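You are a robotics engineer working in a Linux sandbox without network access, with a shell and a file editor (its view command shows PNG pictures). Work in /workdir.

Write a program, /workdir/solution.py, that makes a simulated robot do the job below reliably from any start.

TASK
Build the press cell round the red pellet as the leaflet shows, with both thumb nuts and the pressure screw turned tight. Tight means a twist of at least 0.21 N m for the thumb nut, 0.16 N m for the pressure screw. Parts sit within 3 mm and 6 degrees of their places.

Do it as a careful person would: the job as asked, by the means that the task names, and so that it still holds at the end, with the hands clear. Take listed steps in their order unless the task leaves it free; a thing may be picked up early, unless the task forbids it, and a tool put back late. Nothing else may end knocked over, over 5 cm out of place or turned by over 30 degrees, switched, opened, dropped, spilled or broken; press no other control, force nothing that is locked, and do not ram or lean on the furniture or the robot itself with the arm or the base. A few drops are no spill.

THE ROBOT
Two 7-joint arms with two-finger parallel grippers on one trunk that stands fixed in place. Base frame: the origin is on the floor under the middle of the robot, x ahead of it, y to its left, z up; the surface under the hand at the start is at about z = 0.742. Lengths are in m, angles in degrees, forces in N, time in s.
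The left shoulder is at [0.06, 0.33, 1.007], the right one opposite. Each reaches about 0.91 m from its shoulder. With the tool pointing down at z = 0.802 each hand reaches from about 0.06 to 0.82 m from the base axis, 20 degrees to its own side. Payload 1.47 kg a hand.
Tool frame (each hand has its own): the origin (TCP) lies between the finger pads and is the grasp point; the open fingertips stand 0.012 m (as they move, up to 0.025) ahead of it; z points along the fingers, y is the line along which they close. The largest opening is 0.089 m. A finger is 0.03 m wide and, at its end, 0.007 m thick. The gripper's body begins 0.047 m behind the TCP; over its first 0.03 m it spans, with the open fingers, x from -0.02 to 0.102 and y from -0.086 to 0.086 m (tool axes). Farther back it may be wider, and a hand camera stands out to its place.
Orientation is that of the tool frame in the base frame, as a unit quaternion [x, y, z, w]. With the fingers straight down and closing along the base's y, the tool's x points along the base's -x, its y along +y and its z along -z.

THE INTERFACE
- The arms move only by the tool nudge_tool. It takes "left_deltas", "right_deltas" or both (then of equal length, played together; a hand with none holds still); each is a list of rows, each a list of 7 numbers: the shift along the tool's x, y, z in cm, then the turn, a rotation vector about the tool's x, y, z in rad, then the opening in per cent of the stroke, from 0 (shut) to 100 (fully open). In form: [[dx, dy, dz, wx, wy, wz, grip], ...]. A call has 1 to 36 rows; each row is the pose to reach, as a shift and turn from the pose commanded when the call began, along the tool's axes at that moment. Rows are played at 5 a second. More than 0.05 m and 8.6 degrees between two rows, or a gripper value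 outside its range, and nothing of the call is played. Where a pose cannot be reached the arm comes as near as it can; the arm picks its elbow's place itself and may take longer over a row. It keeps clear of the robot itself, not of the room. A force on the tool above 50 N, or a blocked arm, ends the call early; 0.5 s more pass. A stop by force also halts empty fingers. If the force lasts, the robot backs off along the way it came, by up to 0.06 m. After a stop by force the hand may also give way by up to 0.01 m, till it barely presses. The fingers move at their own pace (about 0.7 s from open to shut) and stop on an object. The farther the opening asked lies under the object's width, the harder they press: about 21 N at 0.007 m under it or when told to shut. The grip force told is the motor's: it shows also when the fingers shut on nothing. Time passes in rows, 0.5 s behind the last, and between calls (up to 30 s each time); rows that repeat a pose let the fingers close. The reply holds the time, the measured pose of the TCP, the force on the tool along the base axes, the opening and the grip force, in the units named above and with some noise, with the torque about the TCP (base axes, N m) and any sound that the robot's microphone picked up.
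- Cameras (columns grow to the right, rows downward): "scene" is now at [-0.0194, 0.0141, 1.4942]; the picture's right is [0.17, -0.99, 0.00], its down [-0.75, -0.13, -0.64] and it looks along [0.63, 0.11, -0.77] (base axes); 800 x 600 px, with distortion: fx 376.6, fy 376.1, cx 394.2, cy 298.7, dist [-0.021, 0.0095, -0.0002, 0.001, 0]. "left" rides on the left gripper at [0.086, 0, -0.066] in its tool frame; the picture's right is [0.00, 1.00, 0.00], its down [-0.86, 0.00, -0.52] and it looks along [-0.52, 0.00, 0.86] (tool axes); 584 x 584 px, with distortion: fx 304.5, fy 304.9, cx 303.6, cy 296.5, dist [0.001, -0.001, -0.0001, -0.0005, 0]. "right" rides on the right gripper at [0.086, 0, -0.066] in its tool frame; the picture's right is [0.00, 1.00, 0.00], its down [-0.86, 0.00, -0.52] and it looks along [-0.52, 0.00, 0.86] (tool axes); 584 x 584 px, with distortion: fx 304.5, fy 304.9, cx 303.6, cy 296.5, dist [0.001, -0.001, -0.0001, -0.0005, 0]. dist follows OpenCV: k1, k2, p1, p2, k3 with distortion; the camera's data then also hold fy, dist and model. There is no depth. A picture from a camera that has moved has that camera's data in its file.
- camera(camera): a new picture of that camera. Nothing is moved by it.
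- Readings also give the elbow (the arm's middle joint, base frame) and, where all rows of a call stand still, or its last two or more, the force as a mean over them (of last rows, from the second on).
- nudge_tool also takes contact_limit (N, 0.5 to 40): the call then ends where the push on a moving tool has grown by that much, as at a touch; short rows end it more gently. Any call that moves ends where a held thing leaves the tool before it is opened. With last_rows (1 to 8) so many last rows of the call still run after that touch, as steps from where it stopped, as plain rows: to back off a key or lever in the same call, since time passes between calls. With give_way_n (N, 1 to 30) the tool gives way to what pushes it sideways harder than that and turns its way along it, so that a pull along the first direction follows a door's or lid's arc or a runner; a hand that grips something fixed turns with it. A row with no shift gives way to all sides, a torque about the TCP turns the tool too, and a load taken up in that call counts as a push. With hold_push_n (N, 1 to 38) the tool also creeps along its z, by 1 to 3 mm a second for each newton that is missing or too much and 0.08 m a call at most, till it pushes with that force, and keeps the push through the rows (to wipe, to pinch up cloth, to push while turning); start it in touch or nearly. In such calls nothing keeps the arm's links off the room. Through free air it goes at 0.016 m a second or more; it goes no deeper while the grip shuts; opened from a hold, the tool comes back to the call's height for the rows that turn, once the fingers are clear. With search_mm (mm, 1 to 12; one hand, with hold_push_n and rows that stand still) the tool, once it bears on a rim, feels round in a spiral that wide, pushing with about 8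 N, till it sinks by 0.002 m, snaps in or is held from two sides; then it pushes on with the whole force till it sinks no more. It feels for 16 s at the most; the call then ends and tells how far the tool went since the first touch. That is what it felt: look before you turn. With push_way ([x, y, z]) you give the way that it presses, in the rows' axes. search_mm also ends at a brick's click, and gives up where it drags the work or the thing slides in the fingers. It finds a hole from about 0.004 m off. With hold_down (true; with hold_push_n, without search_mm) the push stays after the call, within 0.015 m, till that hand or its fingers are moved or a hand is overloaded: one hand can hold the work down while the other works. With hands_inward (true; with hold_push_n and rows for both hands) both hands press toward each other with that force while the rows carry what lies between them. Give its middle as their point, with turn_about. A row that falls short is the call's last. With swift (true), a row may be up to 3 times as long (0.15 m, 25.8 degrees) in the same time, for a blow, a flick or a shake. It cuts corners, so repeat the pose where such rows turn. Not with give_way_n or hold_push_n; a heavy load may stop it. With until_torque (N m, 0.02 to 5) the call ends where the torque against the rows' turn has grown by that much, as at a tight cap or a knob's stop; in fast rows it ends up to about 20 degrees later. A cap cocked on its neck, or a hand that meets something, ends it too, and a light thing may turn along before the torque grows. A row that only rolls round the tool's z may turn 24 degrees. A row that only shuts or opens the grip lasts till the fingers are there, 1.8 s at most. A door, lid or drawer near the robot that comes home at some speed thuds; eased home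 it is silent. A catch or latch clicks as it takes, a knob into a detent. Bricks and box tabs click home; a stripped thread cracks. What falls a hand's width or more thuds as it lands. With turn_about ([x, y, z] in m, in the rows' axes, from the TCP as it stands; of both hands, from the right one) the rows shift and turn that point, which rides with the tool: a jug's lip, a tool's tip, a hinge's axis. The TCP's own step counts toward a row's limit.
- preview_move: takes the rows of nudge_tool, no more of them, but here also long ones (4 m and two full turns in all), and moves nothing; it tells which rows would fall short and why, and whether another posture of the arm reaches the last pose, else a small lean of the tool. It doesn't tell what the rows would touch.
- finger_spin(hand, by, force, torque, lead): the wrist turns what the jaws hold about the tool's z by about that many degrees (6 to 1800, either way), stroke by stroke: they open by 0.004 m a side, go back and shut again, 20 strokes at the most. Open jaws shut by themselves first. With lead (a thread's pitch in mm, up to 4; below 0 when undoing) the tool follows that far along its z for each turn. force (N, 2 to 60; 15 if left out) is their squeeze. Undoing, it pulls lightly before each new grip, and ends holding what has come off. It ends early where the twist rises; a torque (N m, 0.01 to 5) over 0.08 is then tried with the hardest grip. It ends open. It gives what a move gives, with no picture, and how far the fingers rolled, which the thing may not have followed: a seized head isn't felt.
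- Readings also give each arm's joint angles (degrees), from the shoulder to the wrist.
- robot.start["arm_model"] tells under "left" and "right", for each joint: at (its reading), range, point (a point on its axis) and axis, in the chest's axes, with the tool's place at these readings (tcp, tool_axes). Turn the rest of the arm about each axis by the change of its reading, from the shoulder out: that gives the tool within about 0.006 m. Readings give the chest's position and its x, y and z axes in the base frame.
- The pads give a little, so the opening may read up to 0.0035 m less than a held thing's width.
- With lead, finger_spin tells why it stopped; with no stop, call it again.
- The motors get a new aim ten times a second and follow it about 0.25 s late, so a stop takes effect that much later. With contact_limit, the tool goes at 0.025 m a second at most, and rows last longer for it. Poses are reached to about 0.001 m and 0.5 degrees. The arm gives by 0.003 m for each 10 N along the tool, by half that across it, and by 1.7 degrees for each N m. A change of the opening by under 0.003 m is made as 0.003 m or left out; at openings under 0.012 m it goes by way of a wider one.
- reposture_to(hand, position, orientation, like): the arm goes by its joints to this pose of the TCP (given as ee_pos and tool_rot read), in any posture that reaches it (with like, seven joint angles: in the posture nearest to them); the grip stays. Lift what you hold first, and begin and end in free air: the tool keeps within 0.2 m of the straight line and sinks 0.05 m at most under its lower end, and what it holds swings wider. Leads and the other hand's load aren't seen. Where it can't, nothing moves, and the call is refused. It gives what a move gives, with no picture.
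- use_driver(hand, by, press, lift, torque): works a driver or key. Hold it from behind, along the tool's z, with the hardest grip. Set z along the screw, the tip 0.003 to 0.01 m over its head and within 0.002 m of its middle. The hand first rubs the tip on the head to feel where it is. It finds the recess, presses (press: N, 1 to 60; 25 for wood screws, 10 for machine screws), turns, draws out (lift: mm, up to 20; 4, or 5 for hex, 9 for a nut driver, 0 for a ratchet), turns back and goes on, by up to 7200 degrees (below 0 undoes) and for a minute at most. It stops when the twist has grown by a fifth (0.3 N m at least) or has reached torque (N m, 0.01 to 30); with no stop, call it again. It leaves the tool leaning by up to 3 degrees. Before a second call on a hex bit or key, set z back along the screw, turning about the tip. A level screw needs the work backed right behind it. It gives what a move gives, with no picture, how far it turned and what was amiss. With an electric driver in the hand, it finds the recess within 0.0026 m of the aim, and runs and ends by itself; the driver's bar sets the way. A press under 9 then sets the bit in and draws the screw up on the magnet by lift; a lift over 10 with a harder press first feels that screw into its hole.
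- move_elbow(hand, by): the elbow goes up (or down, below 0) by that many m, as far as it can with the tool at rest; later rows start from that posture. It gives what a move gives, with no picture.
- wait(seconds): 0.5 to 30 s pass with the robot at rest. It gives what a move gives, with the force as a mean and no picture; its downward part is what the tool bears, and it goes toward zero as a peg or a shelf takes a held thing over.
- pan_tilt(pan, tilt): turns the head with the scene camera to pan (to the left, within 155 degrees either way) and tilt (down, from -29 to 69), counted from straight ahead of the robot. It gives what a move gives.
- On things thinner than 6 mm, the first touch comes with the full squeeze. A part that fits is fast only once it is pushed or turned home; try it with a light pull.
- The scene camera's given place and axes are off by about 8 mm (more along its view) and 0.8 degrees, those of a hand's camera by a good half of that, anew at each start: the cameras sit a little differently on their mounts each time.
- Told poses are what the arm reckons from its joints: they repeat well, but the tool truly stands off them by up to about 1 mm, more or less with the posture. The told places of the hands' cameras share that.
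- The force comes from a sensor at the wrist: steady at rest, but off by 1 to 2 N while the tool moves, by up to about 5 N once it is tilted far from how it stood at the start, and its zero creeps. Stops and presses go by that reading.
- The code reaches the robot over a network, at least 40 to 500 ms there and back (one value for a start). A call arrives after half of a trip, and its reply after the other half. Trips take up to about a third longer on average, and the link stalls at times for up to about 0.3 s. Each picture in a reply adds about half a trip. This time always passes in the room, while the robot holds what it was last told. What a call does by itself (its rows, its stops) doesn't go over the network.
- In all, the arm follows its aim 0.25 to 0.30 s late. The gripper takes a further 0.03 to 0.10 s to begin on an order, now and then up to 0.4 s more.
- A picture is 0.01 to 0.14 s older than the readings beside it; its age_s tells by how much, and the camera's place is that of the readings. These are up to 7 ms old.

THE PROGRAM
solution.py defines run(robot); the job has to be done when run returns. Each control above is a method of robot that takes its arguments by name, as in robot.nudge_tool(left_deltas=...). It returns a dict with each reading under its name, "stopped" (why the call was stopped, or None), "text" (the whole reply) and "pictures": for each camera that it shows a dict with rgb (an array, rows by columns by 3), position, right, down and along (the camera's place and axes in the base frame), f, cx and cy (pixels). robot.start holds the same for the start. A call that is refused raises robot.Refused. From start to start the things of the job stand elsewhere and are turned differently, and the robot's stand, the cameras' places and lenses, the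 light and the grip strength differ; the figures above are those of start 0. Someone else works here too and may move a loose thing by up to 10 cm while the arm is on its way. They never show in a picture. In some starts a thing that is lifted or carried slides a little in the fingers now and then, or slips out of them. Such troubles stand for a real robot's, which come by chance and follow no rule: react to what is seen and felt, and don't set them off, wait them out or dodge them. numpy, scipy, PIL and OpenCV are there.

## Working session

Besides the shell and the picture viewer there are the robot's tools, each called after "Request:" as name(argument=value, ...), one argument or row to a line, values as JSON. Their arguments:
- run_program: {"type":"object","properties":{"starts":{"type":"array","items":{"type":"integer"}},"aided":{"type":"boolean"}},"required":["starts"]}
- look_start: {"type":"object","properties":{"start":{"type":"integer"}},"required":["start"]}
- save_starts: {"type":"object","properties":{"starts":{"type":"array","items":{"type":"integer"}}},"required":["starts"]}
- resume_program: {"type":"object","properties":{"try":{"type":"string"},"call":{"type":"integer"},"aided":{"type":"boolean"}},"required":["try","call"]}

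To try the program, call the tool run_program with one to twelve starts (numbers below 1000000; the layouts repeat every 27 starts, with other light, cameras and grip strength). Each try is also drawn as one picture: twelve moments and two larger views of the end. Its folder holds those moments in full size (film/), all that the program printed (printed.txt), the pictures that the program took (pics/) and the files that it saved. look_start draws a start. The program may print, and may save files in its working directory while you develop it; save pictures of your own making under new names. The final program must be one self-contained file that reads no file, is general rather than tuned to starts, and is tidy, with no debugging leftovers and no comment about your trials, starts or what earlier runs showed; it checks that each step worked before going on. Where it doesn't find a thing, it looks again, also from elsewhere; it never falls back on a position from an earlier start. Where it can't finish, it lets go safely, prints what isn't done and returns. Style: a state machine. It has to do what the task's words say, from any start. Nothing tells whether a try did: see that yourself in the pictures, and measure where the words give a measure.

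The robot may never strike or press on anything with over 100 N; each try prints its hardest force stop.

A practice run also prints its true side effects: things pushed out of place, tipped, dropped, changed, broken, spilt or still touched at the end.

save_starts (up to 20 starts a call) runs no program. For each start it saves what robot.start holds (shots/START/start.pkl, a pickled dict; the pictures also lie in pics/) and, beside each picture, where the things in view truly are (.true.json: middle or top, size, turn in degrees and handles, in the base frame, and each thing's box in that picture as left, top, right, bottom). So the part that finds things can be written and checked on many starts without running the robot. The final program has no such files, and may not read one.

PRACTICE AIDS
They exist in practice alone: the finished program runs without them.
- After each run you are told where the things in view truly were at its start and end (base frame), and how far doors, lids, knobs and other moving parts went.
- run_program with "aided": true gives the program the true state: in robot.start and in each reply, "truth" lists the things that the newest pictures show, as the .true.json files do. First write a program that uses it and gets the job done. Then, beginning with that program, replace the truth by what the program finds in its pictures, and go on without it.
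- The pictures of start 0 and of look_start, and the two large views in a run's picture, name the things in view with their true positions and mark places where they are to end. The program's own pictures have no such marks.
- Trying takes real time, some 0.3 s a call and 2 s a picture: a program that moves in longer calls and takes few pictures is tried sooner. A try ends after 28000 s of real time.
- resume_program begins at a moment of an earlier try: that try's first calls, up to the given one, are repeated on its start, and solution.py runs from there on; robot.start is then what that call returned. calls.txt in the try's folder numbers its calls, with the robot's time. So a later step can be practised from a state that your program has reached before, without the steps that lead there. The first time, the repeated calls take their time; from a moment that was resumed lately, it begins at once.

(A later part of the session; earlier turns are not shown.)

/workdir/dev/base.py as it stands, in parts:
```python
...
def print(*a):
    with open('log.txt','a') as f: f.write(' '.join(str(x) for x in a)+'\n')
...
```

```bash
cd /workdir && sed -n 1,330p dev/p4_job.py
```

```text
# --------------------------------------------------------------------- the job

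@dataclass(eq=False)
class Step:
    """One picture of the leaflet; heights are those of the part's underside over the bench, in mm."""
    kind: Kind
    side: str  # the tray that it comes from
    guide: Kind  # the part that it goes into or over
    entry: float  # where it first meets its guide
    stop: float  # where the hand sets it down
    seat: float  # where it ends
    x: float = 0.0  # its place along the frame
    pitch: float = 0.0
    torque: float = 0.0

    def __post_init__(self):
        for name in ("entry", "stop", "seat", "x", "pitch"):
            setattr(self, name, getattr(self, name) * MM)
        self.inside = self.stop + min(6.5 * MM, 0.45 * (self.entry - self.stop))  # a touch under this is past the rim


LEAFLET = [Step(LOWER_INSULATOR, "left", FRAME, 15, 11.8, 12),
           Step(ANVIL, "left", LOWER_INSULATOR, 25.5, 20.8, 21),
           Step(SLEEVE, "left", ANVIL, 47.5, 32.5, 33),
           Step(JACKET, "left", SLEEVE, 66.5, 36.7, 37),
           Step(PELLET, "left", SLEEVE, 67, 63.5, 48),
           Step(PLUNGER, "left", SLEEVE, 66.5, 57.5, 58),
           Step(UPPER_INSULATOR, "left", PLUNGER, 88, 82.4, 83),
           Step(BRIDGE, "right", FRAME, 134, 105.7, 106),
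           *(Step(WASHER, "right", FRAME, 134, 121, 118, x) for x in POSTS),
           *(Step(NUT, "right", FRAME, 134, 128.8, 121.7, x, pitch=1.25, torque=0.21) for x in POSTS),
           Step(SCREW, "right", BRIDGE, 124, 103.4, 98, pitch=1.5, torque=0.16)]
EASIEST_FIRST = [PELLET, JACKET, SLEEVE, LOWER_INSULATOR, UPPER_INSULATOR, PLUNGER, ANVIL,
                 BRIDGE, SCREW, NUT, WASHER]
LOOKOUTS = {"frame": [(0.58, 0.04), (0.50, 0.15), (0.50, -0.08), (0.62, 0.2)],
            "left": [(0.63, 0.31), (0.63, 0.18), (0.63, 0.44), (0.48, 0.3), (0.48, 0.1),
                     (0.6, -0.03), (0.38, 0.22), (0.48, 0.5), (0.71, 0.2), (0.71, 0.4)],
            "right": [(0.63, -0.18), (0.62, -0.06), (0.63, -0.32), (0.48, -0.25), (0.48, -0.05),
                      (0.6, 0.12), (0.38, -0.22), (0.55, -0.5), (0.71, -0.15), (0.71, -0.35)]}
# Where a part that meets the rim of its guide is tried next: x and y in mm, yaw in degrees.
OFFSETS = [0.36 * np.sqrt(i) * heading(137.5 * i) for i in range(26)]
TWISTS = [(0, 0, 0.5), (0, 0, -0.5)]
EASY_REACH = 0.665
NEAR_POST = np.array([0.43, 0.0, 0.0])
FAR_EDGE_X = 0.77
FINGER_ROOM = 0.012
LEAST_PITCH, MOST_PITCH = -24, 60  # beyond these the camera or the wrist comes too near the bench
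TOLERANCE = 0.003
MOST_VISITS = 30


class Failure(Exception):
    pass


class Job:
    """The state machine: each state is a method that returns the next one."""

    def __init__(self, robot):
        self.robot = robot
        self.arms = {side: Arm(robot, side) for side in ("left", "right")}
        self.side = "left"  # the arm at work
        self.todo = list(LEAFLET)
        self.frame = None
        self.fitted = []  # (step, its pose on the frame)
        self.loose = []  # (kind, pose) as last seen
        self.pegs = []  # places that washers were taken from
        self.rims = []  # places on the tray's rim near the wanted part
        self.decoys = []  # (kind, place) of what only looks like a part
        self.vacant = []  # flat places that parts were taken from
        self.snags = []  # poses of the tool at which it failed to take the wanted part
        self.upset = False  # whether parts may have tumbled
        self.leads = []  # places where the wanted part may lie
        self.part = None  # where that part lies, or lay
        self.held = None  # its pose in the tool's axes
        self.sight = np.zeros(3)  # how far from that pose the camera showed it before it was lifted
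        self.aim = None  # the point of the bench under its place, from its being carried there until it is inspected
        self.slack = []  # threaded parts whose twist stayed too low
        self.visits = Counter()

    def run(self):
        state = self.prepare
        while state:
            self.visits[state.__name__, len(self.todo)] += 1
            try:
                if self.visits[state.__name__, len(self.todo)] > MOST_VISITS:
                    raise Failure(f"no progress in '{state.__name__}'")
                state = state()
            except Slipped:
                state = self.lost
            except Exception as failure:  # whatever went wrong, the hands have to let go safely
                state = self.give_up(failure)

    # ---- what is known

    @property
    def step(self):
        return self.todo[0]

    @property
    def arm(self):
        return self.arms[self.side]

    def cell(self):
        """The frame and the parts on it, as (shape, pose)."""
        if self.frame is None:
            return []
        return [(FRAME.shape, self.frame)] + [(step.kind.shape, self.frame @ pose) for step, pose in self.fitted]

    def posts(self):
        return [self.frame.outer([x * MM, 0, 0]) for x in POSTS]

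    def frame_is_near(self):
        return (all(apart(post, self.arms["right"].shoulder) < EASY_REACH for post in self.posts())
                and apart(self.frame.pos, self.arms["left"].shoulder) < EASY_REACH)

    def obstacles(self):
        things = self.cell() + [(kind.shape, pose) for kind, pose in self.loose]
        things += [(PEG, Pose.upright(at)) for at in self.pegs]
        rims = [(x, y, 4 * MM, BENCH_Z + TRAY_RIM - 3 * MM) for x, y, _ in self.rims]
        return rims + [(*pose.outer([x, 0, 0])[:2], radius, pose.pos[2] + top)
                       for shape, pose in things for x, _, radius, _, top in shape.tubes]

    def snags_at(self, place):
        return [snag for snag in self.snags if apart(snag.pos, place) < 0.012]

    def room(self, tool, width, place):
        """How free the hand stands over a place: of things beside it, of the leaflet and of the wrist's stop."""
        gap = clearance(tool, width, [pillar for pillar in self.obstacles() if apart(pillar, place) > 0.008])
        overhang = max(0.0, tool.outer(CAMERA_TIP)[0] - FAR_EDGE_X)
        overturn = max(0.0, abs(self.arm.swivel(tool.pos, lean_and_yaw(tool.rot)[1]) - 180) - 155)
        snags = sum(np.prod(np.diag(snag.rot.T @ tool.rot) ** [0, 4, 20]) for snag in self.snags_at(place))
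        return min(gap, 0.03) - overhang - overturn - 0.05 * snags

    def best_yaw(self, pos, width, yaws=None):
        arm, usual = self.arm, self.arm.sideways(pos)
        return max(arm.azimuth(pos) + arm.SWIVELS if yaws is None else yaws,
                   key=lambda yaw: self.room(arm.stance(pos, yaw), width, pos) - 2e-5 * abs(wrapped(yaw - usual)))

    def use(self, side):
        """Leaves the bench to one arm."""
        self.side = side
        self.arms["right" if side == "left" else "left"].park()

    def use_arm_for(self, place):
        """Changes over to the other arm where the one at work would have to stretch."""
        if apart(place, self.arm.shoulder) > EASY_REACH:
            self.use(min(self.arms, key=lambda side: apart(place, self.arms[side].shoulder)))

    def look(self):
        picture = self.arm.look()
        if self.held is not None:
            picture.covers = [(self.step.kind.shape, picture.tool @ self.held)]
        return picture

    def other_yaw(self, pos, yaw):
        swivel = self.arm.swivel(pos, yaw)
        return yaw + (60 if swivel < 90 or 180 < swivel < 270 else -60)

    def two_views(self, pos, yaw, over=TRAVEL_Z):
        """Two pictures of what lies under a place, from different sides; the hand ends at this yaw."""
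        pictures = []
        for angle in (self.other_yaw(pos, yaw), yaw):
            self.arm.travel(pos, angle, over)
            pictures.append(self.look())
        return pictures

    def measure_frame(self, pictures, guess):
        """Takes the frame's place from the pictures; tells whether they show it near the guess."""
        guess = Pose(at_height(guess.pos, BENCH_Z), guess.rot)
        on_it = [(step.kind.shape, guess @ pose) for step, pose in self.fitted]
        match = fit([picture.behind(on_it) for picture in pictures], FRAME.shape, guess,
                    (4, 4, 0.5, 0, 0, 3), (8, 5, 3, 2, 1.5))
        if match.score > 0.35:
            self.frame = match.pose
        return match.score > 0.35

    # ---- getting ready

    def prepare(self):
        for arm in self.arms.values():
            arm.take_posture()
        for arm in self.arms.values():
            for swivel in (90, 50, 130):
                arm.travel(arm.home, arm.sideways(arm.home, swivel))
                if arm.calibrate_camera():
                    break
            else:
                raise Failure(f"the {arm.side} camera does not show the fingers")
        self.use("left")
        return self.find_frame

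    def find_frame(self):
        """Looks for the frame, or for the bridge once that covers it."""
        arm, known = self.arm, [] if self.frame is None else [self.frame]
        kind, z = next(((BRIDGE, step.seat) for step, _ in self.fitted if step.kind is BRIDGE), (FRAME, 0.0))
        for lookout in [pose.pos for pose in known] + LOOKOUTS["frame"]:
            pos = at_height(lookout, 0.98 + z / 2)
            arm.travel(pos, arm.sideways(pos), pos[2])
            for guess in spot(self.look(), kind, arm.mat, at_height(pos, BENCH_Z + z), 0.2)[:1] + known:
                if self.frame is not None and abs(wrapped(guess.yaw - self.frame.yaw)) > 90:
                    guess = guess @ Pose.upright([0, 0, 0], 180)
                pos = at_height(guess.pos, self.headroom())
                if self.measure_frame(self.two_views(pos, arm.sideways(pos), pos[2]), guess):
                    if self.held is not None:
                        return self.carry if self.frame_is_near() else self.set_down
                    if self.aim is not None:
                        return self.inspect
                    return self.find_part if self.frame_is_near() else self.draw_frame
            known = []
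        return self.find_frame

    def draw_frame(self):
        """Slides the frame, by one post, to where both arms reach all of it."""
        arm, post = min(((arm, post) for arm in self.arms.values() for post in self.posts()),
                        key=lambda pair: pair[1][0] + 5 * max(0.0, apart(pair[1], pair[0].shoulder) - 0.69))
        self.use(arm.side)
        along = self.frame.inner(post)
        hold = at_height(post, BENCH_Z + FRAME.grip + tip_ahead(FRAME.span))
        yaw = self.best_yaw(hold, 0.05)
        arm.opening = 0.05
        arm.travel(at_height(hold, TRAVEL_Z), yaw)
        if not self.measure_frame([self.look()], self.frame):
            return self.find_frame
        hold = at_height(self.frame.outer(along), hold[2])
        arm.settle(arm.stance(at_height(hold, 0.91), yaw))
        if not arm.feel(hold - arm.pose.pos, 5) and arm.take(FRAME.span):
            corner = np.array([min(hold[0], NEAR_POST[0]), hold[1], hold[2] + 1.5 * MM])
            for goal in (corner, at_height(NEAR_POST, corner[2])):
                arm.move(arm.stance(goal, yaw), 0.008)
            arm.shift(-1.5 * MM * UP)
        arm.jaws(0.05)
        self.frame = Pose(self.frame.pos + at_height(arm.pose.pos - hold, 0), self.frame.rot)
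        arm.rise(TRAVEL_Z)
        return self.find_frame

    # ---- fetching a part

    def candidates(self, picture, kind):
        """Where a picture taken from a lookout shows parts of a kind, the likeliest first."""
        mat, around = self.arm.mat, at_height(picture.tool.pos, BENCH_Z + kind.rest)
        poses = spot(picture, kind, mat, around, 0.17)
        if self.upset and kind is self.step.kind and kind.round and kind.tints is not STEEL:
            poses += spot_colour(picture, kind, mat, around, 0.17)
        ignored = [at for decoy, at in self.decoys if decoy is kind] + ([] if self.upset else self.pegs)
        poses = [pose for pose in poses if all(apart(pose.pos, at) > 0.008 for at in ignored)]
        return [pose for pose in poses  # far back and off the mat, it is one of the leaflet's drawings
                if pose.pos[0] < FAR_EDGE_X + 0.05 or floor_near([picture], mat, pose.pos, kind.girth / 2) == BENCH_Z]

    def find_part(self):
        """Goes from lookout to lookout until the wanted part shows; notes its neighbours on the way."""
        if not self.todo:
            return self.withdraw
        self.use(self.step.side)
        arm, kind = self.arm, self.step.kind
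        wanted = Counter(step.kind for step in self.todo if step.side == self.step.side)
        last_seen = [pose.pos for other, pose in self.loose if other is kind]
        arm.opening = STROKE
        for lookout in self.leads + last_seen[:1] + LOOKOUTS[self.step.side]:
            pos = at_height(lookout, TRAVEL_Z)
            arm.travel(pos, arm.sideways(pos, 60))
            picture = self.look().behind(self.cell())
            seen = []
            for other in (other for other in EASIEST_FIRST if wanted[other]):
                for pose in self.candidates(picture, other)[:wanted[other]]:
                    seen.append((other, pose))
                    picture.covers.append((other.shape, pose))
            self.loose = seen + [entry for entry in self.loose if entry[0] not in dict(seen) and entry[0] is not kind]
            if kind in dict(seen):
                _, self.part = self.loose.pop([other for other, _ in seen].index(kind))
                self.use_arm_for(self.part.pos)
                return self.examine
        self.decoys, self.upset = [], True
        return self.inspect

    def examine(self):
        """Measures the part from close by, ending with the hand turned as it is to take it."""
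        arm, kind = self.arm, self.step.kind
        yaws = None if kind.round else [self.part.yaw, self.part.yaw + 180]
        yaw = self.best_yaw(self.grasp_pose().pos, kind.span + FINGER_ROOM, yaws)
        by_frame = any(apart(self.part.pos, post) < 0.085 for post in self.posts())
        pictures = self.two_views(at_height(self.part.pos, 0.9 if by_frame else LOOK_Z), yaw)
        pictures = [picture.behind(self.cell()) for picture in pictures]
        match = measure_loose(pictures, kind, arm.mat, self.part)
        if is_lookalike(pictures, kind, arm.mat, self.part, match.score):
            return self.dismiss
        tumbled = self.upset and kind.round and measure_tumbled(pictures, kind, arm.mat, self.part.pos, match)
        if tumbled and tumbled.tilt > 8:
            self.part, self.rims = tumbled, rims_near(pictures, kind, arm.mat, tumbled)
            return self.rescue
        if tumbled:
            match = measure_loose(pictures, kind, arm.mat, Pose.upright(tumbled.pos))
        if match.score < 0.25:
            return self.dismiss
        self.part = Pose.upright(match.pose.pos, yaw if kind.round else yaw + wrapped(match.pose.yaw - yaw, 180))
        if self.upset and kind.round:
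            self.rims = rims_near(pictures, kind, arm.mat, self.part)
        return self.grasp

    def grasp_pose(self):
        """Where the tool stands to take the upright part; the fingertips stay over the floor."""
        kind, pos = self.step.kind, self.part.pos
        tips = max(pos[2] + kind.grip, min(pos[2], BENCH_Z + TRAY_FLOOR))
        return Pose(at_height(pos, tips + tip_ahead(kind.span)),
                    self.arm.stance(at_height(pos, BENCH_Z + 0.085), self.part.yaw).rot)

    def grasp(self):
        arm, kind, tool = self.arm, self.step.kind, self.grasp_pose()
        opening = kind.span + FINGER_ROOM
        if kind.round and self.room(tool, opening, tool.pos) < 0:
            self.part = Pose.upright(self.part.pos, self.best_yaw(tool.pos, opening))
            tool = self.grasp_pose()
            if self.room(tool, opening, tool.pos) < 0:
                return self.rescue
            arm.travel(arm.pose.pos, self.part.yaw)
        return self.lift if self.close_on(tool, kind.span, kind.height - kind.grip, 4 * MM) else self.miss

    def miss(self):
        """Gets clear after a grasp has failed; every third time, other things that look right get their turn."""
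        self.upset = True
        self.arm.shift(0.035 * UP)
        self.arm.rise(LOOK_Z)
        return self.find_part if len(self.snags) % 3 else self.dismiss

    def dismiss(self):
        """Notes that what was looked at is not the wanted part."""
        self.decoys.append((self.step.kind, self.part.pos))
        return self.find_part
```

```bash
cd /workdir && sed -n 331,620p dev/p4_job.py; cat dev/p9_dev.py
```

```text
    def rescue(self):
        """Takes a part that has tumbled or is hemmed in; best across its axis, the camera on the side of its top."""
        arm, kind, tilt = self.arm, self.step.kind, self.part.tilt
        waist, along = self.part.outer(kind.waist * UP), bearing(-self.part.rot[:, 2])
        forward, corner = np.clip(MOST_PITCH - tilt, LEAST_PITCH, 0), 0.0
        if kind is PELLET and tilt > 45:  # so small a part only reaches down to the floor from the pads' corner
            forward, corner = 0.0, 8 * MM
        hover, choices = waist + 0.06 * UP, []
        for skew, pitch, slide in product(range(-180, 180, 5), {forward, 0.6 * forward, 0.0}, (0, -8 * MM, 8 * MM)):
            rot = arm.stance(hover, along + skew, pitch).rot
            tool = Pose(waist + rot @ [slide, 0, 7 * MM - tip_ahead(kind.girth)], rot)
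            back, aside, _ = heading(tilt)[1] * (heading(skew) - heading(0))
            cost = (0.06 * aside ** 2 - 0.01 * back + 1e-4 * pitch + 0.009 * (pitch > forward)
                    + 0.35 * abs(slide - corner) + arm.overreach(hover, lean_and_yaw(rot)[0]))
            choices.append((min(self.room(tool, kind.girth + FINGER_ROOM, waist), 0.01) - cost, skew, tool))
        _, skew, tool = max(choices, key=lambda choice: choice[0])
        arm.travel(at_height(waist, max(LOOK_Z, arm.pose.pos[2])), along + skew)
        if not self.close_on(tool, kind.girth, kind.girth / 2 + 7 * MM, 12 * MM):
            return self.miss
        rot = turn(UP * wrapped(skew, 180)) @ self.part.rot  # the pads square it as they close
        self.held = arm.pose.inverse() @ Pose(waist - kind.waist * rot[:, 2], rot)
        arm.shift(0.03 * UP, 0.01)
        return self.set_down

    def close_on(self, tool, span, depth, slack):
        """Lowers the open jaws round a part that reaches so deep between them; tells whether they then hold it."""
        arm, above = self.arm, (depth + 8 * MM) * UP
        hover = Pose(tool.pos + above, tool.rot)
        opening = span + FINGER_ROOM / (2 if self.snags_at(tool.pos) else 1)
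        arm.opening, self.leads = opening, [tool.pos]
        if not arm.move(hover, contact_limit=10) and arm.settle(hover):
            if not arm.feel(-above, pace=1.5 * MM):
                arm.settle(tool)
            if arm.pose.pos[2] < tool.pos[2] + slack and arm.take(span):
                return True
            arm.jaws(opening)
        self.snags.append(tool)
        return False

    def lift(self):
        arm, kind = self.arm, self.step.kind
        held = arm.pose.inverse() @ self.part
        self.held = Pose(held.pos * [1, 0, 1], turn([0, lean_of(held), 0]) @ DOWN)
        picture = arm.look()
        match = measure_held(picture, kind, self.held)
        sight = picture.tool.inner(match.pose.pos) - self.held.pos
        self.sight = sight.clip(-2.5 * MM, 2.5 * MM) * (match.score > 0.25)
        if kind not in (PLUNGER, WASHER, SCREW):
            self.vacant.append(self.part.pos)
        if kind is WASHER and abs(self.part.pos[2] - BENCH_Z - kind.rest) < MM:
            self.pegs.append(self.part.pos)
        arm.shift(0.03 * UP, 0.01)
        return self.carry

    def see_hold(self, picture):
        """Measures anew how the part sits in the fingers; tells whether it has slid."""
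        match = measure_held(picture.bare(), self.step.kind, Pose(self.held.pos + self.sight, self.held.rot))
        held = picture.tool.inverse() @ match.pose
        held.pos -= self.sight
        slid = match.score > 0.25 and (abs(held.pos[2] - self.held.pos[2]) > 1.3 * MM
                                       or abs(lean_of(held) - lean_of(self.held)) > 3)
        if slid:
            self.held = held
        return slid

    def lost(self):
        """Gets clear of a part that has slipped out, and lets it come to rest."""
        arm = self.arm
        self.held, self.aim, self.upset, self.leads = None, None, True, [arm.pose.pos] + self.leads
        arm.rise(TRAVEL_Z)
        arm.jaws(STROKE)
        self.robot.wait(seconds=3)
        return self.inspect if apart(arm.pose.pos, self.frame.outer([self.step.x, 0, 0])) < 0.05 else self.find_part

    def resting_stance(self):
        """Where the tool stands the held part, as upright as it can turn it, on a place that has room for the hand."""
        arm, kind = self.arm, self.step.kind
        if not kind.round:
            return self.part @ self.held.inverse()
        pitch = np.clip(-lean_of(self.held), LEAST_PITCH, MOST_PITCH)
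        places = [place for place in self.vacant if 0.5 < apart(place, arm.shoulder) < 0.73]
        choices = []
        for place in places or [at_height(self.part.pos, BENCH_Z + TRAY_FLOOR)]:
            for rank, swivel in enumerate((180, 160, 200, 140, 220) if pitch > 5 else (110, 250, 70, 290)):
                rot = arm.stance(place + 0.04 * UP, arm.azimuth(place) + swivel, pitch).rot
                waist, foot = rot @ self.held.outer(kind.waist * UP), rot @ self.held.pos
                tool = Pose(place - at_height(waist, min(foot[2], -0.025)), rot)
                room = clearance(tool, arm.width + FINGER_ROOM, self.obstacles())
                choices.append((min(room, 0.015) - 0.03 * abs(apart(place, arm.shoulder) - 0.58) - 3e-4 * rank, tool))
        return max(choices, key=lambda choice: choice[0])[1]

    def set_down(self):
        """Puts the part down, to take it anew."""
        arm, kind, tool, over = self.arm, self.step.kind, self.resting_stance(), self.headroom()
        arm.travel(at_height(tool.pos, over), lean_and_yaw(tool.rot)[1], over)
        arm.move(Pose(at_height(tool.pos, over), tool.rot))
        arm.settle(Pose(tool.pos + 0.015 * UP, tool.rot))
        arm.feel(-0.036 * UP)
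        self.leads = [(arm.pose @ self.held).outer(kind.waist * UP)]
        self.held, self.aim, self.upset = None, None, True
        arm.jaws(arm.width + FINGER_ROOM)
        arm.shift((kind.height + 0.01) * UP, 0.015)
        arm.move(Pose(at_height(arm.pose.pos, TRAVEL_Z), arm.pose.rot))
        arm.move(arm.stance(arm.pose.pos, arm.yaw))
        return self.find_part if self.frame_is_near() else self.draw_frame

    # ---- fitting it

    def headroom(self):
        """A height at which the hand, with what it holds, passes over the cell."""
        return TRAVEL_Z if self.held is None else max(TRAVEL_Z, BENCH_Z + FRAME.height + self.held.pos[2] + 0.025)

    def carry(self):
        """Takes the part over its place, and measures that place from close by."""
        arm, step, kind = self.arm, self.step, self.step.kind
        place = self.frame.outer([step.x, 0, step.stop + self.held.pos[2]])
        yaws = None if kind.round else [self.frame.yaw, self.frame.yaw + 180]
        yaw = self.best_yaw(place, kind.span + FINGER_ROOM, yaws)
        over = self.headroom()
        arm.travel(at_height(place, over), self.other_yaw(place, yaw), over)
        picture = self.look()
        self.see_hold(picture)
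        if not self.measure_frame([picture], self.frame):
            return self.find_frame
        hover = max(LOOK_Z, BENCH_Z + step.entry + self.held.pos[2] + 0.035)
        pictures = self.two_views(at_height(self.frame.outer([step.x, 0, 0]), hover), yaw, over)
        self.see_hold(pictures[-1])
        if not self.measure_frame(pictures, self.frame):
            return self.find_frame
        axis = self.frame.outer([step.x, 0, 0])
        for guide in (cover for cover in self.cell()[1:] if cover[0] is step.guide.shape):
            others = [cover for cover in self.cell()[1:] if cover[0] is not guide[0]]
            match = fit([picture.behind(others) for picture in pictures], *guide, (2, 2, 1, 0, 0, 0))
            axis = (match.pose if match.score > 0.25 else guide[1]).pos
        if not kind.round:
            yaw += wrapped(self.frame.yaw - yaw, 180)
        self.aim = Pose.upright(at_height(axis, BENCH_Z), yaw)
        return self.seat

    def height(self):
        """That of the held part's underside over the bench."""
        return (self.arm.pose @ self.held).pos[2] - BENCH_Z

    def seat(self):
        """Lowers the part by touch; where it meets a rim, lifts it and tries a little aside."""
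        arm, step, kind = self.arm, self.step, self.step.kind
        first_round = self.visits["seat", len(self.todo)] % 2
        offsets = OFFSETS[:1] + ([] if kind.round else TWISTS) + OFFSETS[1:]
        marks = [(0, 0, 0)] if kind.round else [(x * MM, 0, 0) for x in POSTS]
        for x, y, twist in offsets[:10] if first_round else offsets:
            start = Pose.upright([x * MM, y * MM, step.entry + 4 * MM], twist)
            arm.settle(self.aim @ start @ self.held.inverse(), self.held.outer(marks))
            touched = arm.feel((step.stop - 6 * MM - self.height()) * UP, 3 if kind.round else 2)
            if step.stop + 2.5 * MM < self.height() < step.entry - 5 * MM:
                touched = arm.feel((step.stop - 6 * MM - self.height()) * UP, 6)
            if touched and self.height() < step.inside:
                return self.start_thread if step.torque else self.centre
            arm.shift((step.entry + 5 * MM - self.height()) * UP, 0.006)
            if self.see_hold(self.look()) or not touched:
                return self.carry
        return self.carry if first_round else self.set_down

    def centre(self):
        """Slides a part of the stack onto the frame's axis, so that the plays of the parts do not add up."""
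        arm, step = self.arm, self.step
        if step.kind.round and step.kind is not PELLET and not step.x:
            part = Pose.upright(at_height(self.frame.pos, BENCH_Z + self.height() + 0.5 * MM), self.aim.yaw)
            if apart(part.pos, (arm.pose @ self.held).pos) > 0.4 * MM:
                arm.settle(part @ self.held.inverse(), self.held.pos[None])
        return self.release

    def knob_grip(self, yaw):
        """Where the tool stands to turn the threaded part."""
        kind = self.step.kind
        return self.arm.stance(self.part.pos + (kind.grip + tip_ahead(kind.span)) * UP, yaw)

    def start_thread(self):
        self.part = Pose.upright(at_height((self.arm.pose @ self.held).pos, BENCH_Z + self.step.stop))
        self.held = None
        return self.run_down

    def regrip(self):
        """Puts the open jaws round a threaded part that still stands too high."""
        arm = self.arm
        arm.opening = self.step.kind.span + FINGER_ROOM
        tool = self.knob_grip(arm.yaw)
        arm.settle(Pose(tool.pos + 0.02 * UP, tool.rot))
        return self.release if arm.feel(-0.02 * UP) else self.run_down

    def run_down(self):
        """Spins the part down its thread until the twist rises."""
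        arm, step = self.arm, self.step
        ahead, snug = 360 * (self.part.pos[2] - BENCH_Z - step.seat) / step.pitch, False
        while ahead > -1440 and not snug:
            snug, rolled = arm.spin(np.clip(ahead + 270, 360, 1080), 1.35 * step.torque, step.pitch)
            ahead -= max(rolled, 90)
            self.part.pos[2] = BENCH_Z + step.seat + max(ahead, 0) * step.pitch / 360
            arm.settle(self.knob_grip(arm.yaw))
        return self.tighten

    def tighten(self):
        """Turns on in small steps until the wrist, at rest, reads more than the twist asked for."""
        arm, step = self.arm, self.step
        best = 0.0
        for _ in range(5):
            arm.jaws(step.kind.span + FINGER_ROOM)
            arm.settle(self.knob_grip(arm.azimuth(self.part.pos) + 240))
            zero = arm.twist
            if not arm.take(step.kind.span):
                break
            for _ in range(10):
                arm.roll(2.5, 2)
                best = max(best, arm.twist - zero)
                if best > 1.25 * step.torque:
                    return self.release
            if best < step.torque / 2:
                return self.run_down
            arm.roll(140, 6)
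        if best < step.torque:
            self.slack.append(f"the {step.kind.name} holds a twist of only {best:.2f} N m")
        return self.release

    def release(self):
        arm, step = self.arm, self.step
        self.held = None
        arm.jaws(step.kind.span + FINGER_ROOM)
        arm.shift((step.entry - step.stop + step.kind.height - step.kind.grip + 0.005) * UP, 0.015)
        return self.inspect

    def inspect(self):
        """Looks whether the part sits at its place; if it does not, it is worked on again or searched for."""
        arm, step, kind = self.arm, self.step, self.step.kind
        pos = self.frame.outer([step.x, 0, max(LOOK_Z - BENCH_Z, step.entry + kind.height + 0.048)])
        arm.opening = 0.07
        pictures = self.two_views(pos, self.best_yaw(pos, 0.07) if self.aim is None else self.aim.yaw)
        self.aim = Pose.upright(at_height(pos, BENCH_Z), arm.yaw)
        seat = Pose.upright([step.x, 0, step.seat])
        newcomer = [(kind.shape, self.frame @ seat)]
        if not self.measure_frame([picture.behind(newcomer) for picture in pictures], self.frame):
            return self.find_frame
        place, pictures = self.frame @ seat, [picture.behind(self.cell()) for picture in pictures]
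        if kind is PELLET:
            match = Match(place, pellet_share(pictures, arm.mat, place), 1.0)
        else:
            match = measure_seated(pictures, kind, place, step.entry - step.seat)
        self.part, miss = match.pose, place.inner(match.pose.pos)
        if match.score < 0.25:
            self.aim = None
            return self.find_part
        if step.torque and miss[2] > TOLERANCE:
            return self.regrip
        self.aim = None
        if not step.torque and np.linalg.norm(miss) > TOLERANCE:
            return self.examine
        self.fitted.append((self.todo.pop(0), self.frame.inverse() @ match.pose))
        self.leads, self.snags, self.rims = [], [], []
        return self.find_part

    # ---- the end

    def withdraw(self):
        for arm in self.arms.values():
            arm.park()
        for fault in self.slack:
            print("Not done:", fault)

    def give_up(self, failure):
        print("Stopped:", failure)
        print("Not done:", ", ".join(step.kind.name for step in self.todo))
        with suppress(Slipped, self.robot.Refused):
            if self.held is not None:
                self.set_down()
        with suppress(self.robot.Refused):
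            self.arm.jaws(self.arm.width + FINGER_ROOM)
            self.withdraw()


def run(robot):
    Job(robot).run()


# ===================== DEV ONLY =====================
import pickle as _pk, sys as _sys, time as _time, traceback as _tb
np.set_printoptions(suppress=True, linewidth=250)
_S = dict(n=0, calls=0, job=None, t=0)
def _log(*a):
    with open('log.txt', 'a') as f: f.write(' '.join(str(x) for x in a) + '\n')
def _mm(v, d=1): return np.round(1000 * np.asarray(v), d)
class _Robot:
    def __init__(s, r): s._r = r; s.start = r.start; s.Refused = r.Refused
    def __getattr__(s, name):
        f = getattr(s._r, name)
        def call(**kw):
            r = f(**kw); _S['calls'] += 1; _S['t'] = r.get('t', _S['t'])
            if 'truth' in r: _S['truth'] = r['truth']
            if name == 'camera': return r
            side = kw.get('hand') or ('left' if 'left_deltas' in kw else 'right')
            rows = kw.get(side + '_deltas'); opts = {k: v for k, v in kw.items() if 'deltas' not in k and k not in ('hand', 'orientation', 'like')}
            if side + '_ee_pos' not in r: return r
            rot = Rotation.from_quat(r[side + '_tool_rot']).as_matrix(); lean, yaw = lean_and_yaw(rot)
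            _log(f"    c{_S['calls']} t{r['t']:.0f} {side[0]} {name if not rows else len(rows)}", opts or '', _mm(r[side + '_ee_pos']), f"yaw{yaw:.1f}", np.round(lean[:2], 1), 'F', r[side + '_contact_force'], 'Mz', r[side + '_ft_torque'][2], 'w', round(1000 * r[side + '_grip_width'], 1), r[side + '_grip_force'], 'j', np.round(r[side + '_joint angles']).astype(int).tolist() if len(rows or []) > 8 or not rows else '', (r['stopped'] or '').split(';')[0].replace('the force on the tool changed by as much as was asked','touch'))
            for l in r['text'].split('\n'):
                if not any(l.startswith(k) for k in ('t:', 'left_', 'right_', 'chest', 'head', 'truth')) and l.strip() and 'joints allow' not in l and 'changed by as much' not in l and 'commanded pose now' not in l: _log('      |', l[:400])
            return r
        return call
_look = Arm.look
def _look2(s):
    cam = s.robot.camera; got = {}
    def spy(**kw):
        r = cam(**kw); got['shot'] = r['pictures'][s.side]; return r
    s.robot.camera = spy
    try: p = _look(s)
    finally: del s.robot.camera
    _S['n'] += 1; p.n = _S['n']
    shot = dict(got['shot']); shot['rgb'] = cv2.imencode('.png', shot['rgb'])[1]
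    _pk.dump((shot, s.pose.pos, s.width, s.mount.pos, s.mount.rot, s.mat, s.side, _S.get('truth')), open(f"v{p.n:03d}.pkl", 'wb'))
    _log(f"    pic {p.n} (c{_S['calls']})")
    return p
Arm.look = _look2
def _name(shape): return next((k.name for k in globals().values() if isinstance(k, Kind) and k.shape is shape), 'other')
_fit = fit
def fit(pictures, shape, guess, spread, *a, **k):
    m = _fit(pictures, shape, guess, spread, *a, **k)
    if _sys._getframe(1).f_code.co_name not in ('spot', 'measure_held', 'match', '<genexpr>', 'measure_tumbled'):
        d = guess.inverse() @ m.pose
        _log('  FIT', _name(shape), [p.n for p in pictures], _mm(m.pose.pos), f'yaw{m.pose.yaw:.1f} tilt{m.pose.tilt:.1f}', 'd', _mm(d.pos), np.round(Rotation.from_matrix(d.rot).as_rotvec(degrees=True), 1), f'score {m.score:.2f} share {m.share:.2f}')
    return m
_spot = spot
def spot(picture, kind, *a, **k):
    f = _spot(picture, kind, *a, **k); _log('  SPOT', kind.name, [_mm(p.pos[:2], 0).astype(int).tolist() for p in f]); return f
_cal = calibrate
def calibrate(ps):
    m, q = _cal(ps); _log('  CAL', _mm(m.pos - CAMERA_MOUNT.pos), round(q, 2)); return m, q
def _wrap(name):
    f = getattr(Job, name)
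    def g(s, *a):
        _log(f"{name.upper()} {s.todo[0].kind.name if s.todo else ''} c{_S['calls']} t{_S['t']:.0f}", *a)
        try: _pk.dump(_freeze(s), open(f"s{_S['calls']:04d}_{name}.pkl", 'wb'))
        except Exception as e: _log('freeze failed', e)
        if STOP_AT and (name, len(LEAFLET) - len(s.todo)) == STOP_AT: raise SystemExit
        if name == 'give_up': _log(_tb.format_exc())
        r = f(s, *a)
        if s.held is not None and name == 'lift': _log('  held', _mm(s.held.pos), np.round(Rotation.from_matrix(s.held.rot @ DOWN).as_rotvec(degrees=True), 1))
        return r
    g.__name__ = name; setattr(Job, name, g)
def _enc(v):
    if isinstance(v, Pose): return {'P': (v.pos, v.rot)}
    if isinstance(v, Step): return {'S': LEAFLET.index(v)}
    if isinstance(v, Kind): return {'K': v.name}
    if isinstance(v, (list, tuple)): return type(v)(_enc(x) for x in v)
    return v
def _dec(v):
    if type(v) is dict and len(v) == 1:
        if 'P' in v: return Pose(*v['P'])
        if 'S' in v: return LEAFLET[v['S']]
        if 'K' in v: return next(k for k in globals().values() if isinstance(k, Kind) and k.name == v['K'])
    if isinstance(v, (list, tuple)): return type(v)(_dec(x) for x in v)
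    return v
def _freeze(j):
    return ({k: _enc(v) for k, v in j.__dict__.items() if k not in ('robot', 'arms', 'visits')}, {s: {k: _enc(getattr(a, k)) for k in ('mount', 'mat', 'opening', 'load')} for s, a in j.arms.items()})
_mh = measure_held
def measure_held(p, kind, held):
    m = _mh(p, kind, held); h = p.tool.inverse() @ m.pose
    tr = _S.get('truth'); tr = (tr['things'] if isinstance(tr, dict) else tr) or []
    tt = [(_mm(p.tool.inner(t['centre']) + [0, 0, t['size'][2] / 2]), t['tilt']) for t in tr if kind.name in t['name'] and np.linalg.norm(t['centre'] - p.tool.pos) < 0.055]
    _log('  HOLD', kind.name, p.n, 'was', _mm(held.pos), 'moved', _mm(h.pos - held.pos), 'lean %.1f->%.1f' % (lean_of(held), lean_of(h)), 'score %.2f' % m.score, 'true', *tt)
    return m
_ms = measure_seated
def measure_seated(ps, kind, place, rise):
    m = _ms(ps, kind, place, rise)
    _log('  SEATED', kind.name, [p.n for p in ps], _mm(m.pose.pos), f'yaw{m.pose.yaw:.1f}', 'miss', _mm(place.inner(m.pose.pos)), f'score {m.score:.2f} share {m.share:.2f}')
    return m
def _true(kind, near):
    tr = _S.get('truth'); tr = (tr['things'] if isinstance(tr, dict) else tr) or []
    c = [t for t in tr if kind.name in t['name']]
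    if not c: return None
    t = min(c, key=lambda t: apart(t['centre'], near)); return _mm(t['centre']).tolist(), t['tilt']
_mt = measure_tumbled
def measure_tumbled(ps, kind, mat, around, standing):
    m = _mt(ps, kind, mat, around, standing)
    if m: _log('  TUMBLED', kind.name, [p.n for p in ps], _mm(m.outer(kind.height / 2 * UP)), f'tilt {m.tilt:.0f} toward {bearing(m.rot[:, 2]):.0f} score {evidence(ps, kind.solid, m):.0f}', 'true', _true(kind, around))
    else: _log('  TUMBLED', kind.name, [p.n for p in ps], _mm(standing.pose.pos), f'tilt 0 toward 0 score 0', 'true', _true(kind, around))
    return m
_ml = measure_loose
def measure_loose(ps, kind, mat, guess):
    m = _ml(ps, kind, mat, guess)
    _log('  LOOSE', kind.name, [p.n for p in ps], _mm(m.pose.pos), f'yaw{m.pose.yaw:.1f} score {m.score:.2f}', 'true', _true(kind, guess.pos))
    return m
_sc = spot_colour
def spot_colour(picture, kind, *a, **k):
    f = _sc(picture, kind, *a, **k); _log('  BLOBS', kind.name, [_mm(p.pos[:2], 0).astype(int).tolist() for p in f]); return f
_ps = pellet_share
def pellet_share(*a):
    v = _ps(*a); _log('  SEATED red pellet share %.2f' % v); return v
_co = Job.close_on
def _co2(s, tool, span, *a):
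    _log('  ROOM', s.step.kind.name, '%.1f' % (1000 * s.room(tool, span + FINGER_ROOM, s.part.outer(s.step.kind.waist * UP))), 'slide %.1f' % (1000 * tool.inner(s.part.outer(s.step.kind.waist * UP))[0]))
    return _co(s, tool, span, *a)
Job.close_on = _co2
_feel = Arm.feel
def _feel2(s, *a, **k):
    j = _S['job']; inseat = _sys._getframe(1).f_code.co_name == 'seat'
    if inseat: e0 = _mm(j.aim.inner((s.pose @ j.held).pos)[:2])
    r = _feel(s, *a, **k)
    if inseat:
        P = j.aim.inverse() @ s.pose @ j.held
        _log('  TRY', j.step.kind.name, 'off', e0, _mm(P.pos[:2]), 'yaw %.1f tilt %.1f' % (P.yaw, P.tilt), 'touch', r, 'h %.1f' % (1000 * j.height()), 'stop', round(1000 * j.step.stop, 1))
    return r
Arm.feel = _feel2
for _n in STATES:
    if hasattr(Job, _n): _wrap(_n)
def run(robot):
    job = _S['job'] = Job(_Robot(robot)); t0 = _time.process_time()
    if RESUME:
        name, (d, arms) = RESUME[0], _pk.loads(RESUME[1])
        job.__dict__.update({k: _dec(v) for k, v in d.items()})
        for s, a in arms.items(): job.arms[s].__dict__.update({k: _dec(v) for k, v in a.items()})
        job.prepare = getattr(job, name)
    try:
        if EXPERIMENT: EXPERIMENT(job)
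        else: job.run()
    except SystemExit: pass
    except Exception: _log(_tb.format_exc()); print(_tb.format_exc()[-600:])
    _log('END', _S['calls'], 'calls', _S['n'], 'pics', 't', _S['t'], 'cpu', round(_time.process_time() - t0))
```

```bash
cd /workdir && python3 - <<'E'
import glob,os
fs=sorted(glob.glob('runs/042_start208/pics/*.png'))
print(len(fs)); print([os.path.basename(f) for f in fs[:3]+fs[95:112]])
E
cat dev/build.py; ls dev
```

```text
439
['000_left.png', '000_right.png', '000_scene.png', '159_left.png', '167_left.png', '169_left.png', '173_left.png', '175_left.png', '177_left.png', '186_left.png', '190_left.png', '193_left.png', '195_left.png', '206_left.png', '208_left.png', '212_left.png', '214_left.png', '216_left.png', '223_left.png', '227_left.png']
"""build.py [final] [stop=state:index] [resume=runs/X/s0123_state.pkl] [exp=file]"""
import sys,os
a=dict(x.split('=') if '=' in x else (x,1) for x in sys.argv[1:])
s=''.join(open(f'/workdir/dev/{f}.py').read() for f in ('p1_vision','p2_parts','p3_arm','p4_job'))
if 'final' not in a:
    st=a.get('stop'); st=(st.split(':')[0],int(st.split(':')[1])) if st else None
    r=a.get('resume'); r=(os.path.basename(r)[6:-4],open(r,'rb').read()) if r else None
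    s+=f"\nSTOP_AT={st!r}\nRESUME={r!r}\nEXPERIMENT=None\nSTATES='run_down lift prepare find_frame draw_frame find_part examine grasp carry seat search tighten release inspect lost set_down rescue miss review withdraw give_up centre regrip dismiss'.split()\n"
    s+=open('/workdir/dev/p9_dev.py').read()
    if 'exp' in a: s+=open(a['exp']).read()
open('/workdir/solution.py','w').write(s); compile(s,'solution.py','exec')
L.py
S.py
ba.pkl
ba.py
base.py
build.py
cam.py
data.py
e1.py
e2.py
e3.py
e_drop.py
e_force.py
e_force2.py
e_force3.py
e_force4.py
e_stand.py
fin.py
final_v1.py
fing.pkl
fing.py
geo.py
geo2.py
geo3.py
mont.py
mounts.pkl
p1_vision.py
p2_parts.py
p3_arm.py
p4_job.py
p9_dev.py
per.py
shapes0.py
story.py
sub.py
summ.py
t1.py
t10.py
t11.py
t12.py
t13.py
t14.py
t15.py
t16.py
t17.py
t18.py
t19.py
t2.py
t20.py
t21.py
t22.py
t23.py
t24.py
t25.py
t26.py
t26b.py
t27.py
t28.py
t29.py
t3.py
t30.py
t31.py
t32.py
t33.py
t34.py
t35.py
t36.py
t37.py
t38.py
t3c.py
t4.py
t5.py
t6.py
t7.py
t8.py
t9.py
t9b.py
tl.sh
view.py
z1.py
z2.py
```

```bash
cd /workdir && cp solution.py dev/final_v2.py && python3 - <<'E'
from PIL import Image
import glob
fs=[f'runs/042_start208/pics/{n}_right.png' for n in (269,271,275,277,279,281)]
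import os
print([os.path.exists(f) for f in fs])
im=Image.new('RGB',(584*3,584*2))
for i,f in enumerate(fs):
    if os.path.exists(f): im.paste(Image.open(f),(584*(i%3),584*(i//3)))
im.resize((1500,1000)).save('/tmp/m.png')
E
cat runs/042_start208/pics/269_right.json; cat dev/L.py | head -40
```

```text
[False, False, False, False, False, False]
import sys;sys.path.insert(0,'/workdir/dev')
exec(''.join(open(f'/workdir/dev/{f}.py').read() for f in ('p1_vision','p2_parts','p3_arm','p4_job')))
import pickle,time,json,glob,os,re
from mont import mont
np.set_printoptions(suppress=True,linewidth=220,precision=2)
def V(run,n):
    shot,tcp,w,mp,mr,mat,side,truth=pickle.load(open(f'/workdir/runs/{run}/v{n:03d}.pkl','rb'))
    shot=dict(shot); shot['rgb']=cv2.imdecode(shot['rgb'],1)
    p=Picture(shot,tcp,w,Pose(mp,mr)); p.mat=mat; p.side=side; p.n=n
    p.truth=(truth['things'] if isinstance(truth,dict) else truth) or []
    return p
def mm(v): return np.round(1000*np.asarray(v),1)
def crop(p,at,half=50,k=4,things=(),gamma=0.7):
    u=np.round(p.project(np.array(at))).astype(int)
    im=np.pad(p.rgb,((300,300),(300,300),(0,0)))[u[1]+300-half:u[1]+300+half,u[0]+300-half:u[0]+300+half,::-1]
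    im=cv2.resize((255*(im/255.)**gamma).astype(np.uint8),None,fx=k,fy=k,interpolation=cv2.INTER_CUBIC)
    for shape,pose in things:
        pts=pose.outer(shape.outline(pose.inner(p.camera.pos))[0]); pts=pts[p.shows(pts)]
        for q in (p.project(pts)-u+half+0.5)*k-0.5: cv2.circle(im,tuple(np.round(q).astype(int).tolist()),1,(255,0,255),-1)
    return np.ascontiguousarray(im[::-1,::-1])cat: runs/042_start208/pics/269_right.json: No such file or directory
```

View /tmp/m.png

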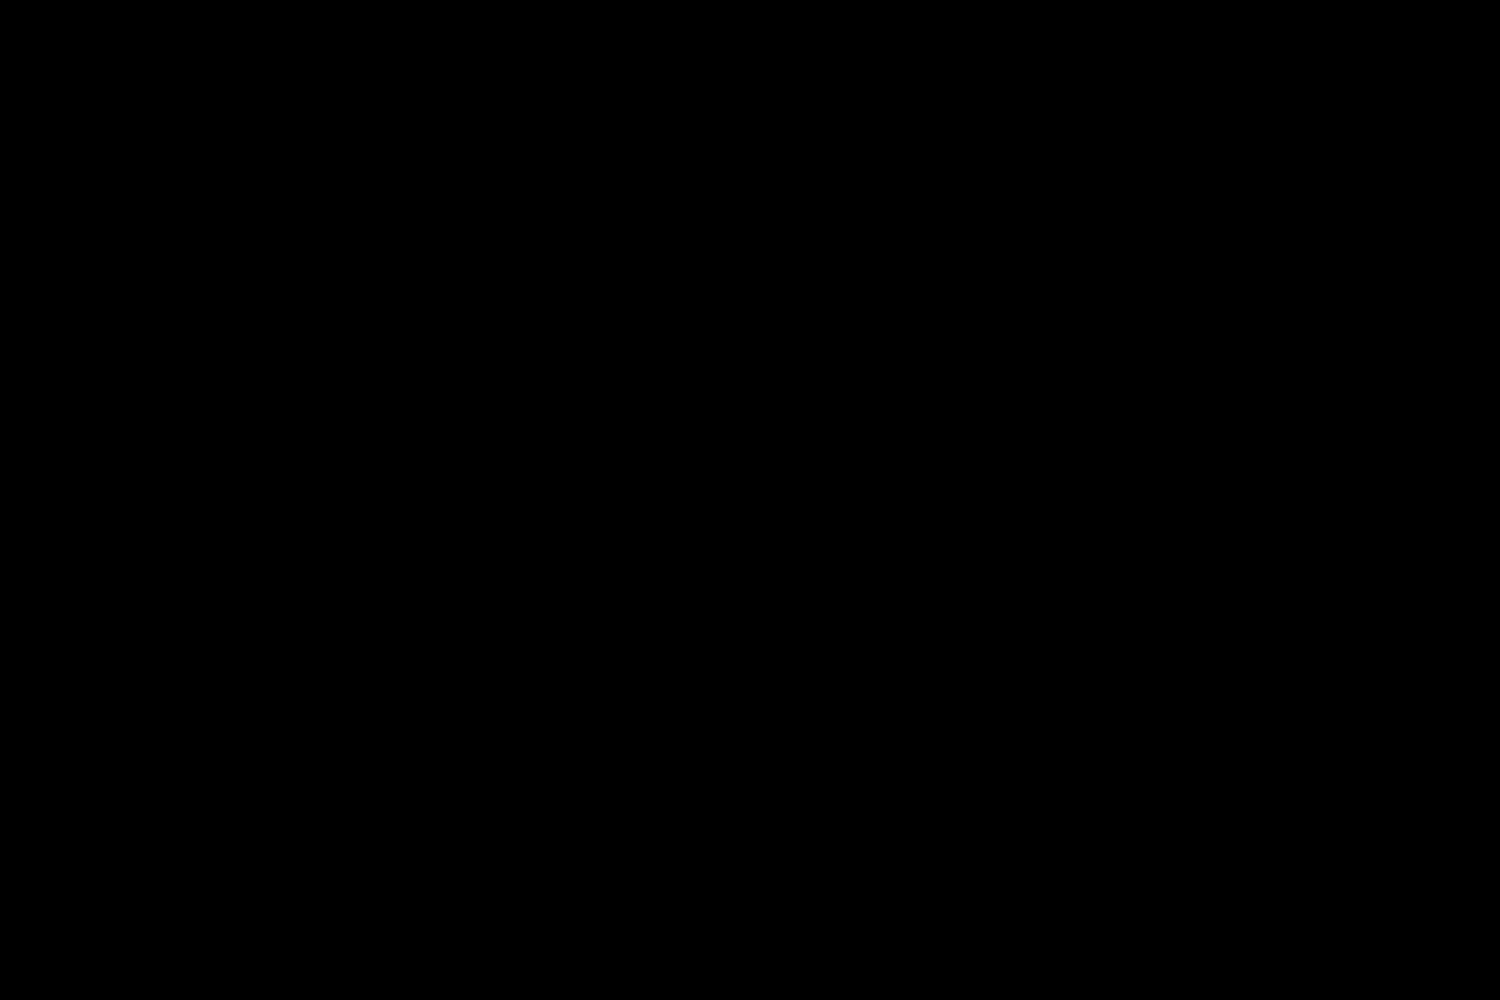

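```bash
cd /workdir && python3 - <<'E'
from PIL import Image
import glob,os
fs=sorted(glob.glob('runs/042_start208/pics/*_right.png'),key=lambda f:int(os.path.basename(f).split('_')[0]))
print([os.path.basename(f) for f in fs[:12]])
fs=fs[1:2]+fs[4:9]
im=Image.new('RGB',(584*3,584*2))
for i,f in enumerate(fs):
    im.paste(Image.open(f),(584*(i%3),584*(i//3)))
im.resize((1500,1000)).save('/tmp/m.png')
print(open(fs[1][:-4]+'.json').read()[:900])
E
```

```text
['000_right.png', '013_right.png', '015_right.png', '018_right.png', '316_right.png', '318_right.png', '321_right.png', '323_right.png', '325_right.png', '327_right.png', '329_right.png', '331_right.png']
{"position": [0.5694, -0.1192, 1.002], "right": [0.7108, 0.7034, -0.0024], "down": [0.6047, -0.6093, 0.513], "along": [0.3593, -0.3661, -0.8584], "f": 304.5, "cx": 303.6, "cy": 296.5, "fy": 304.9, "dist": [0.001, -0.001, -0.0001, -0.0005, 0], "model": "radial", "age_s": 0.045}
```

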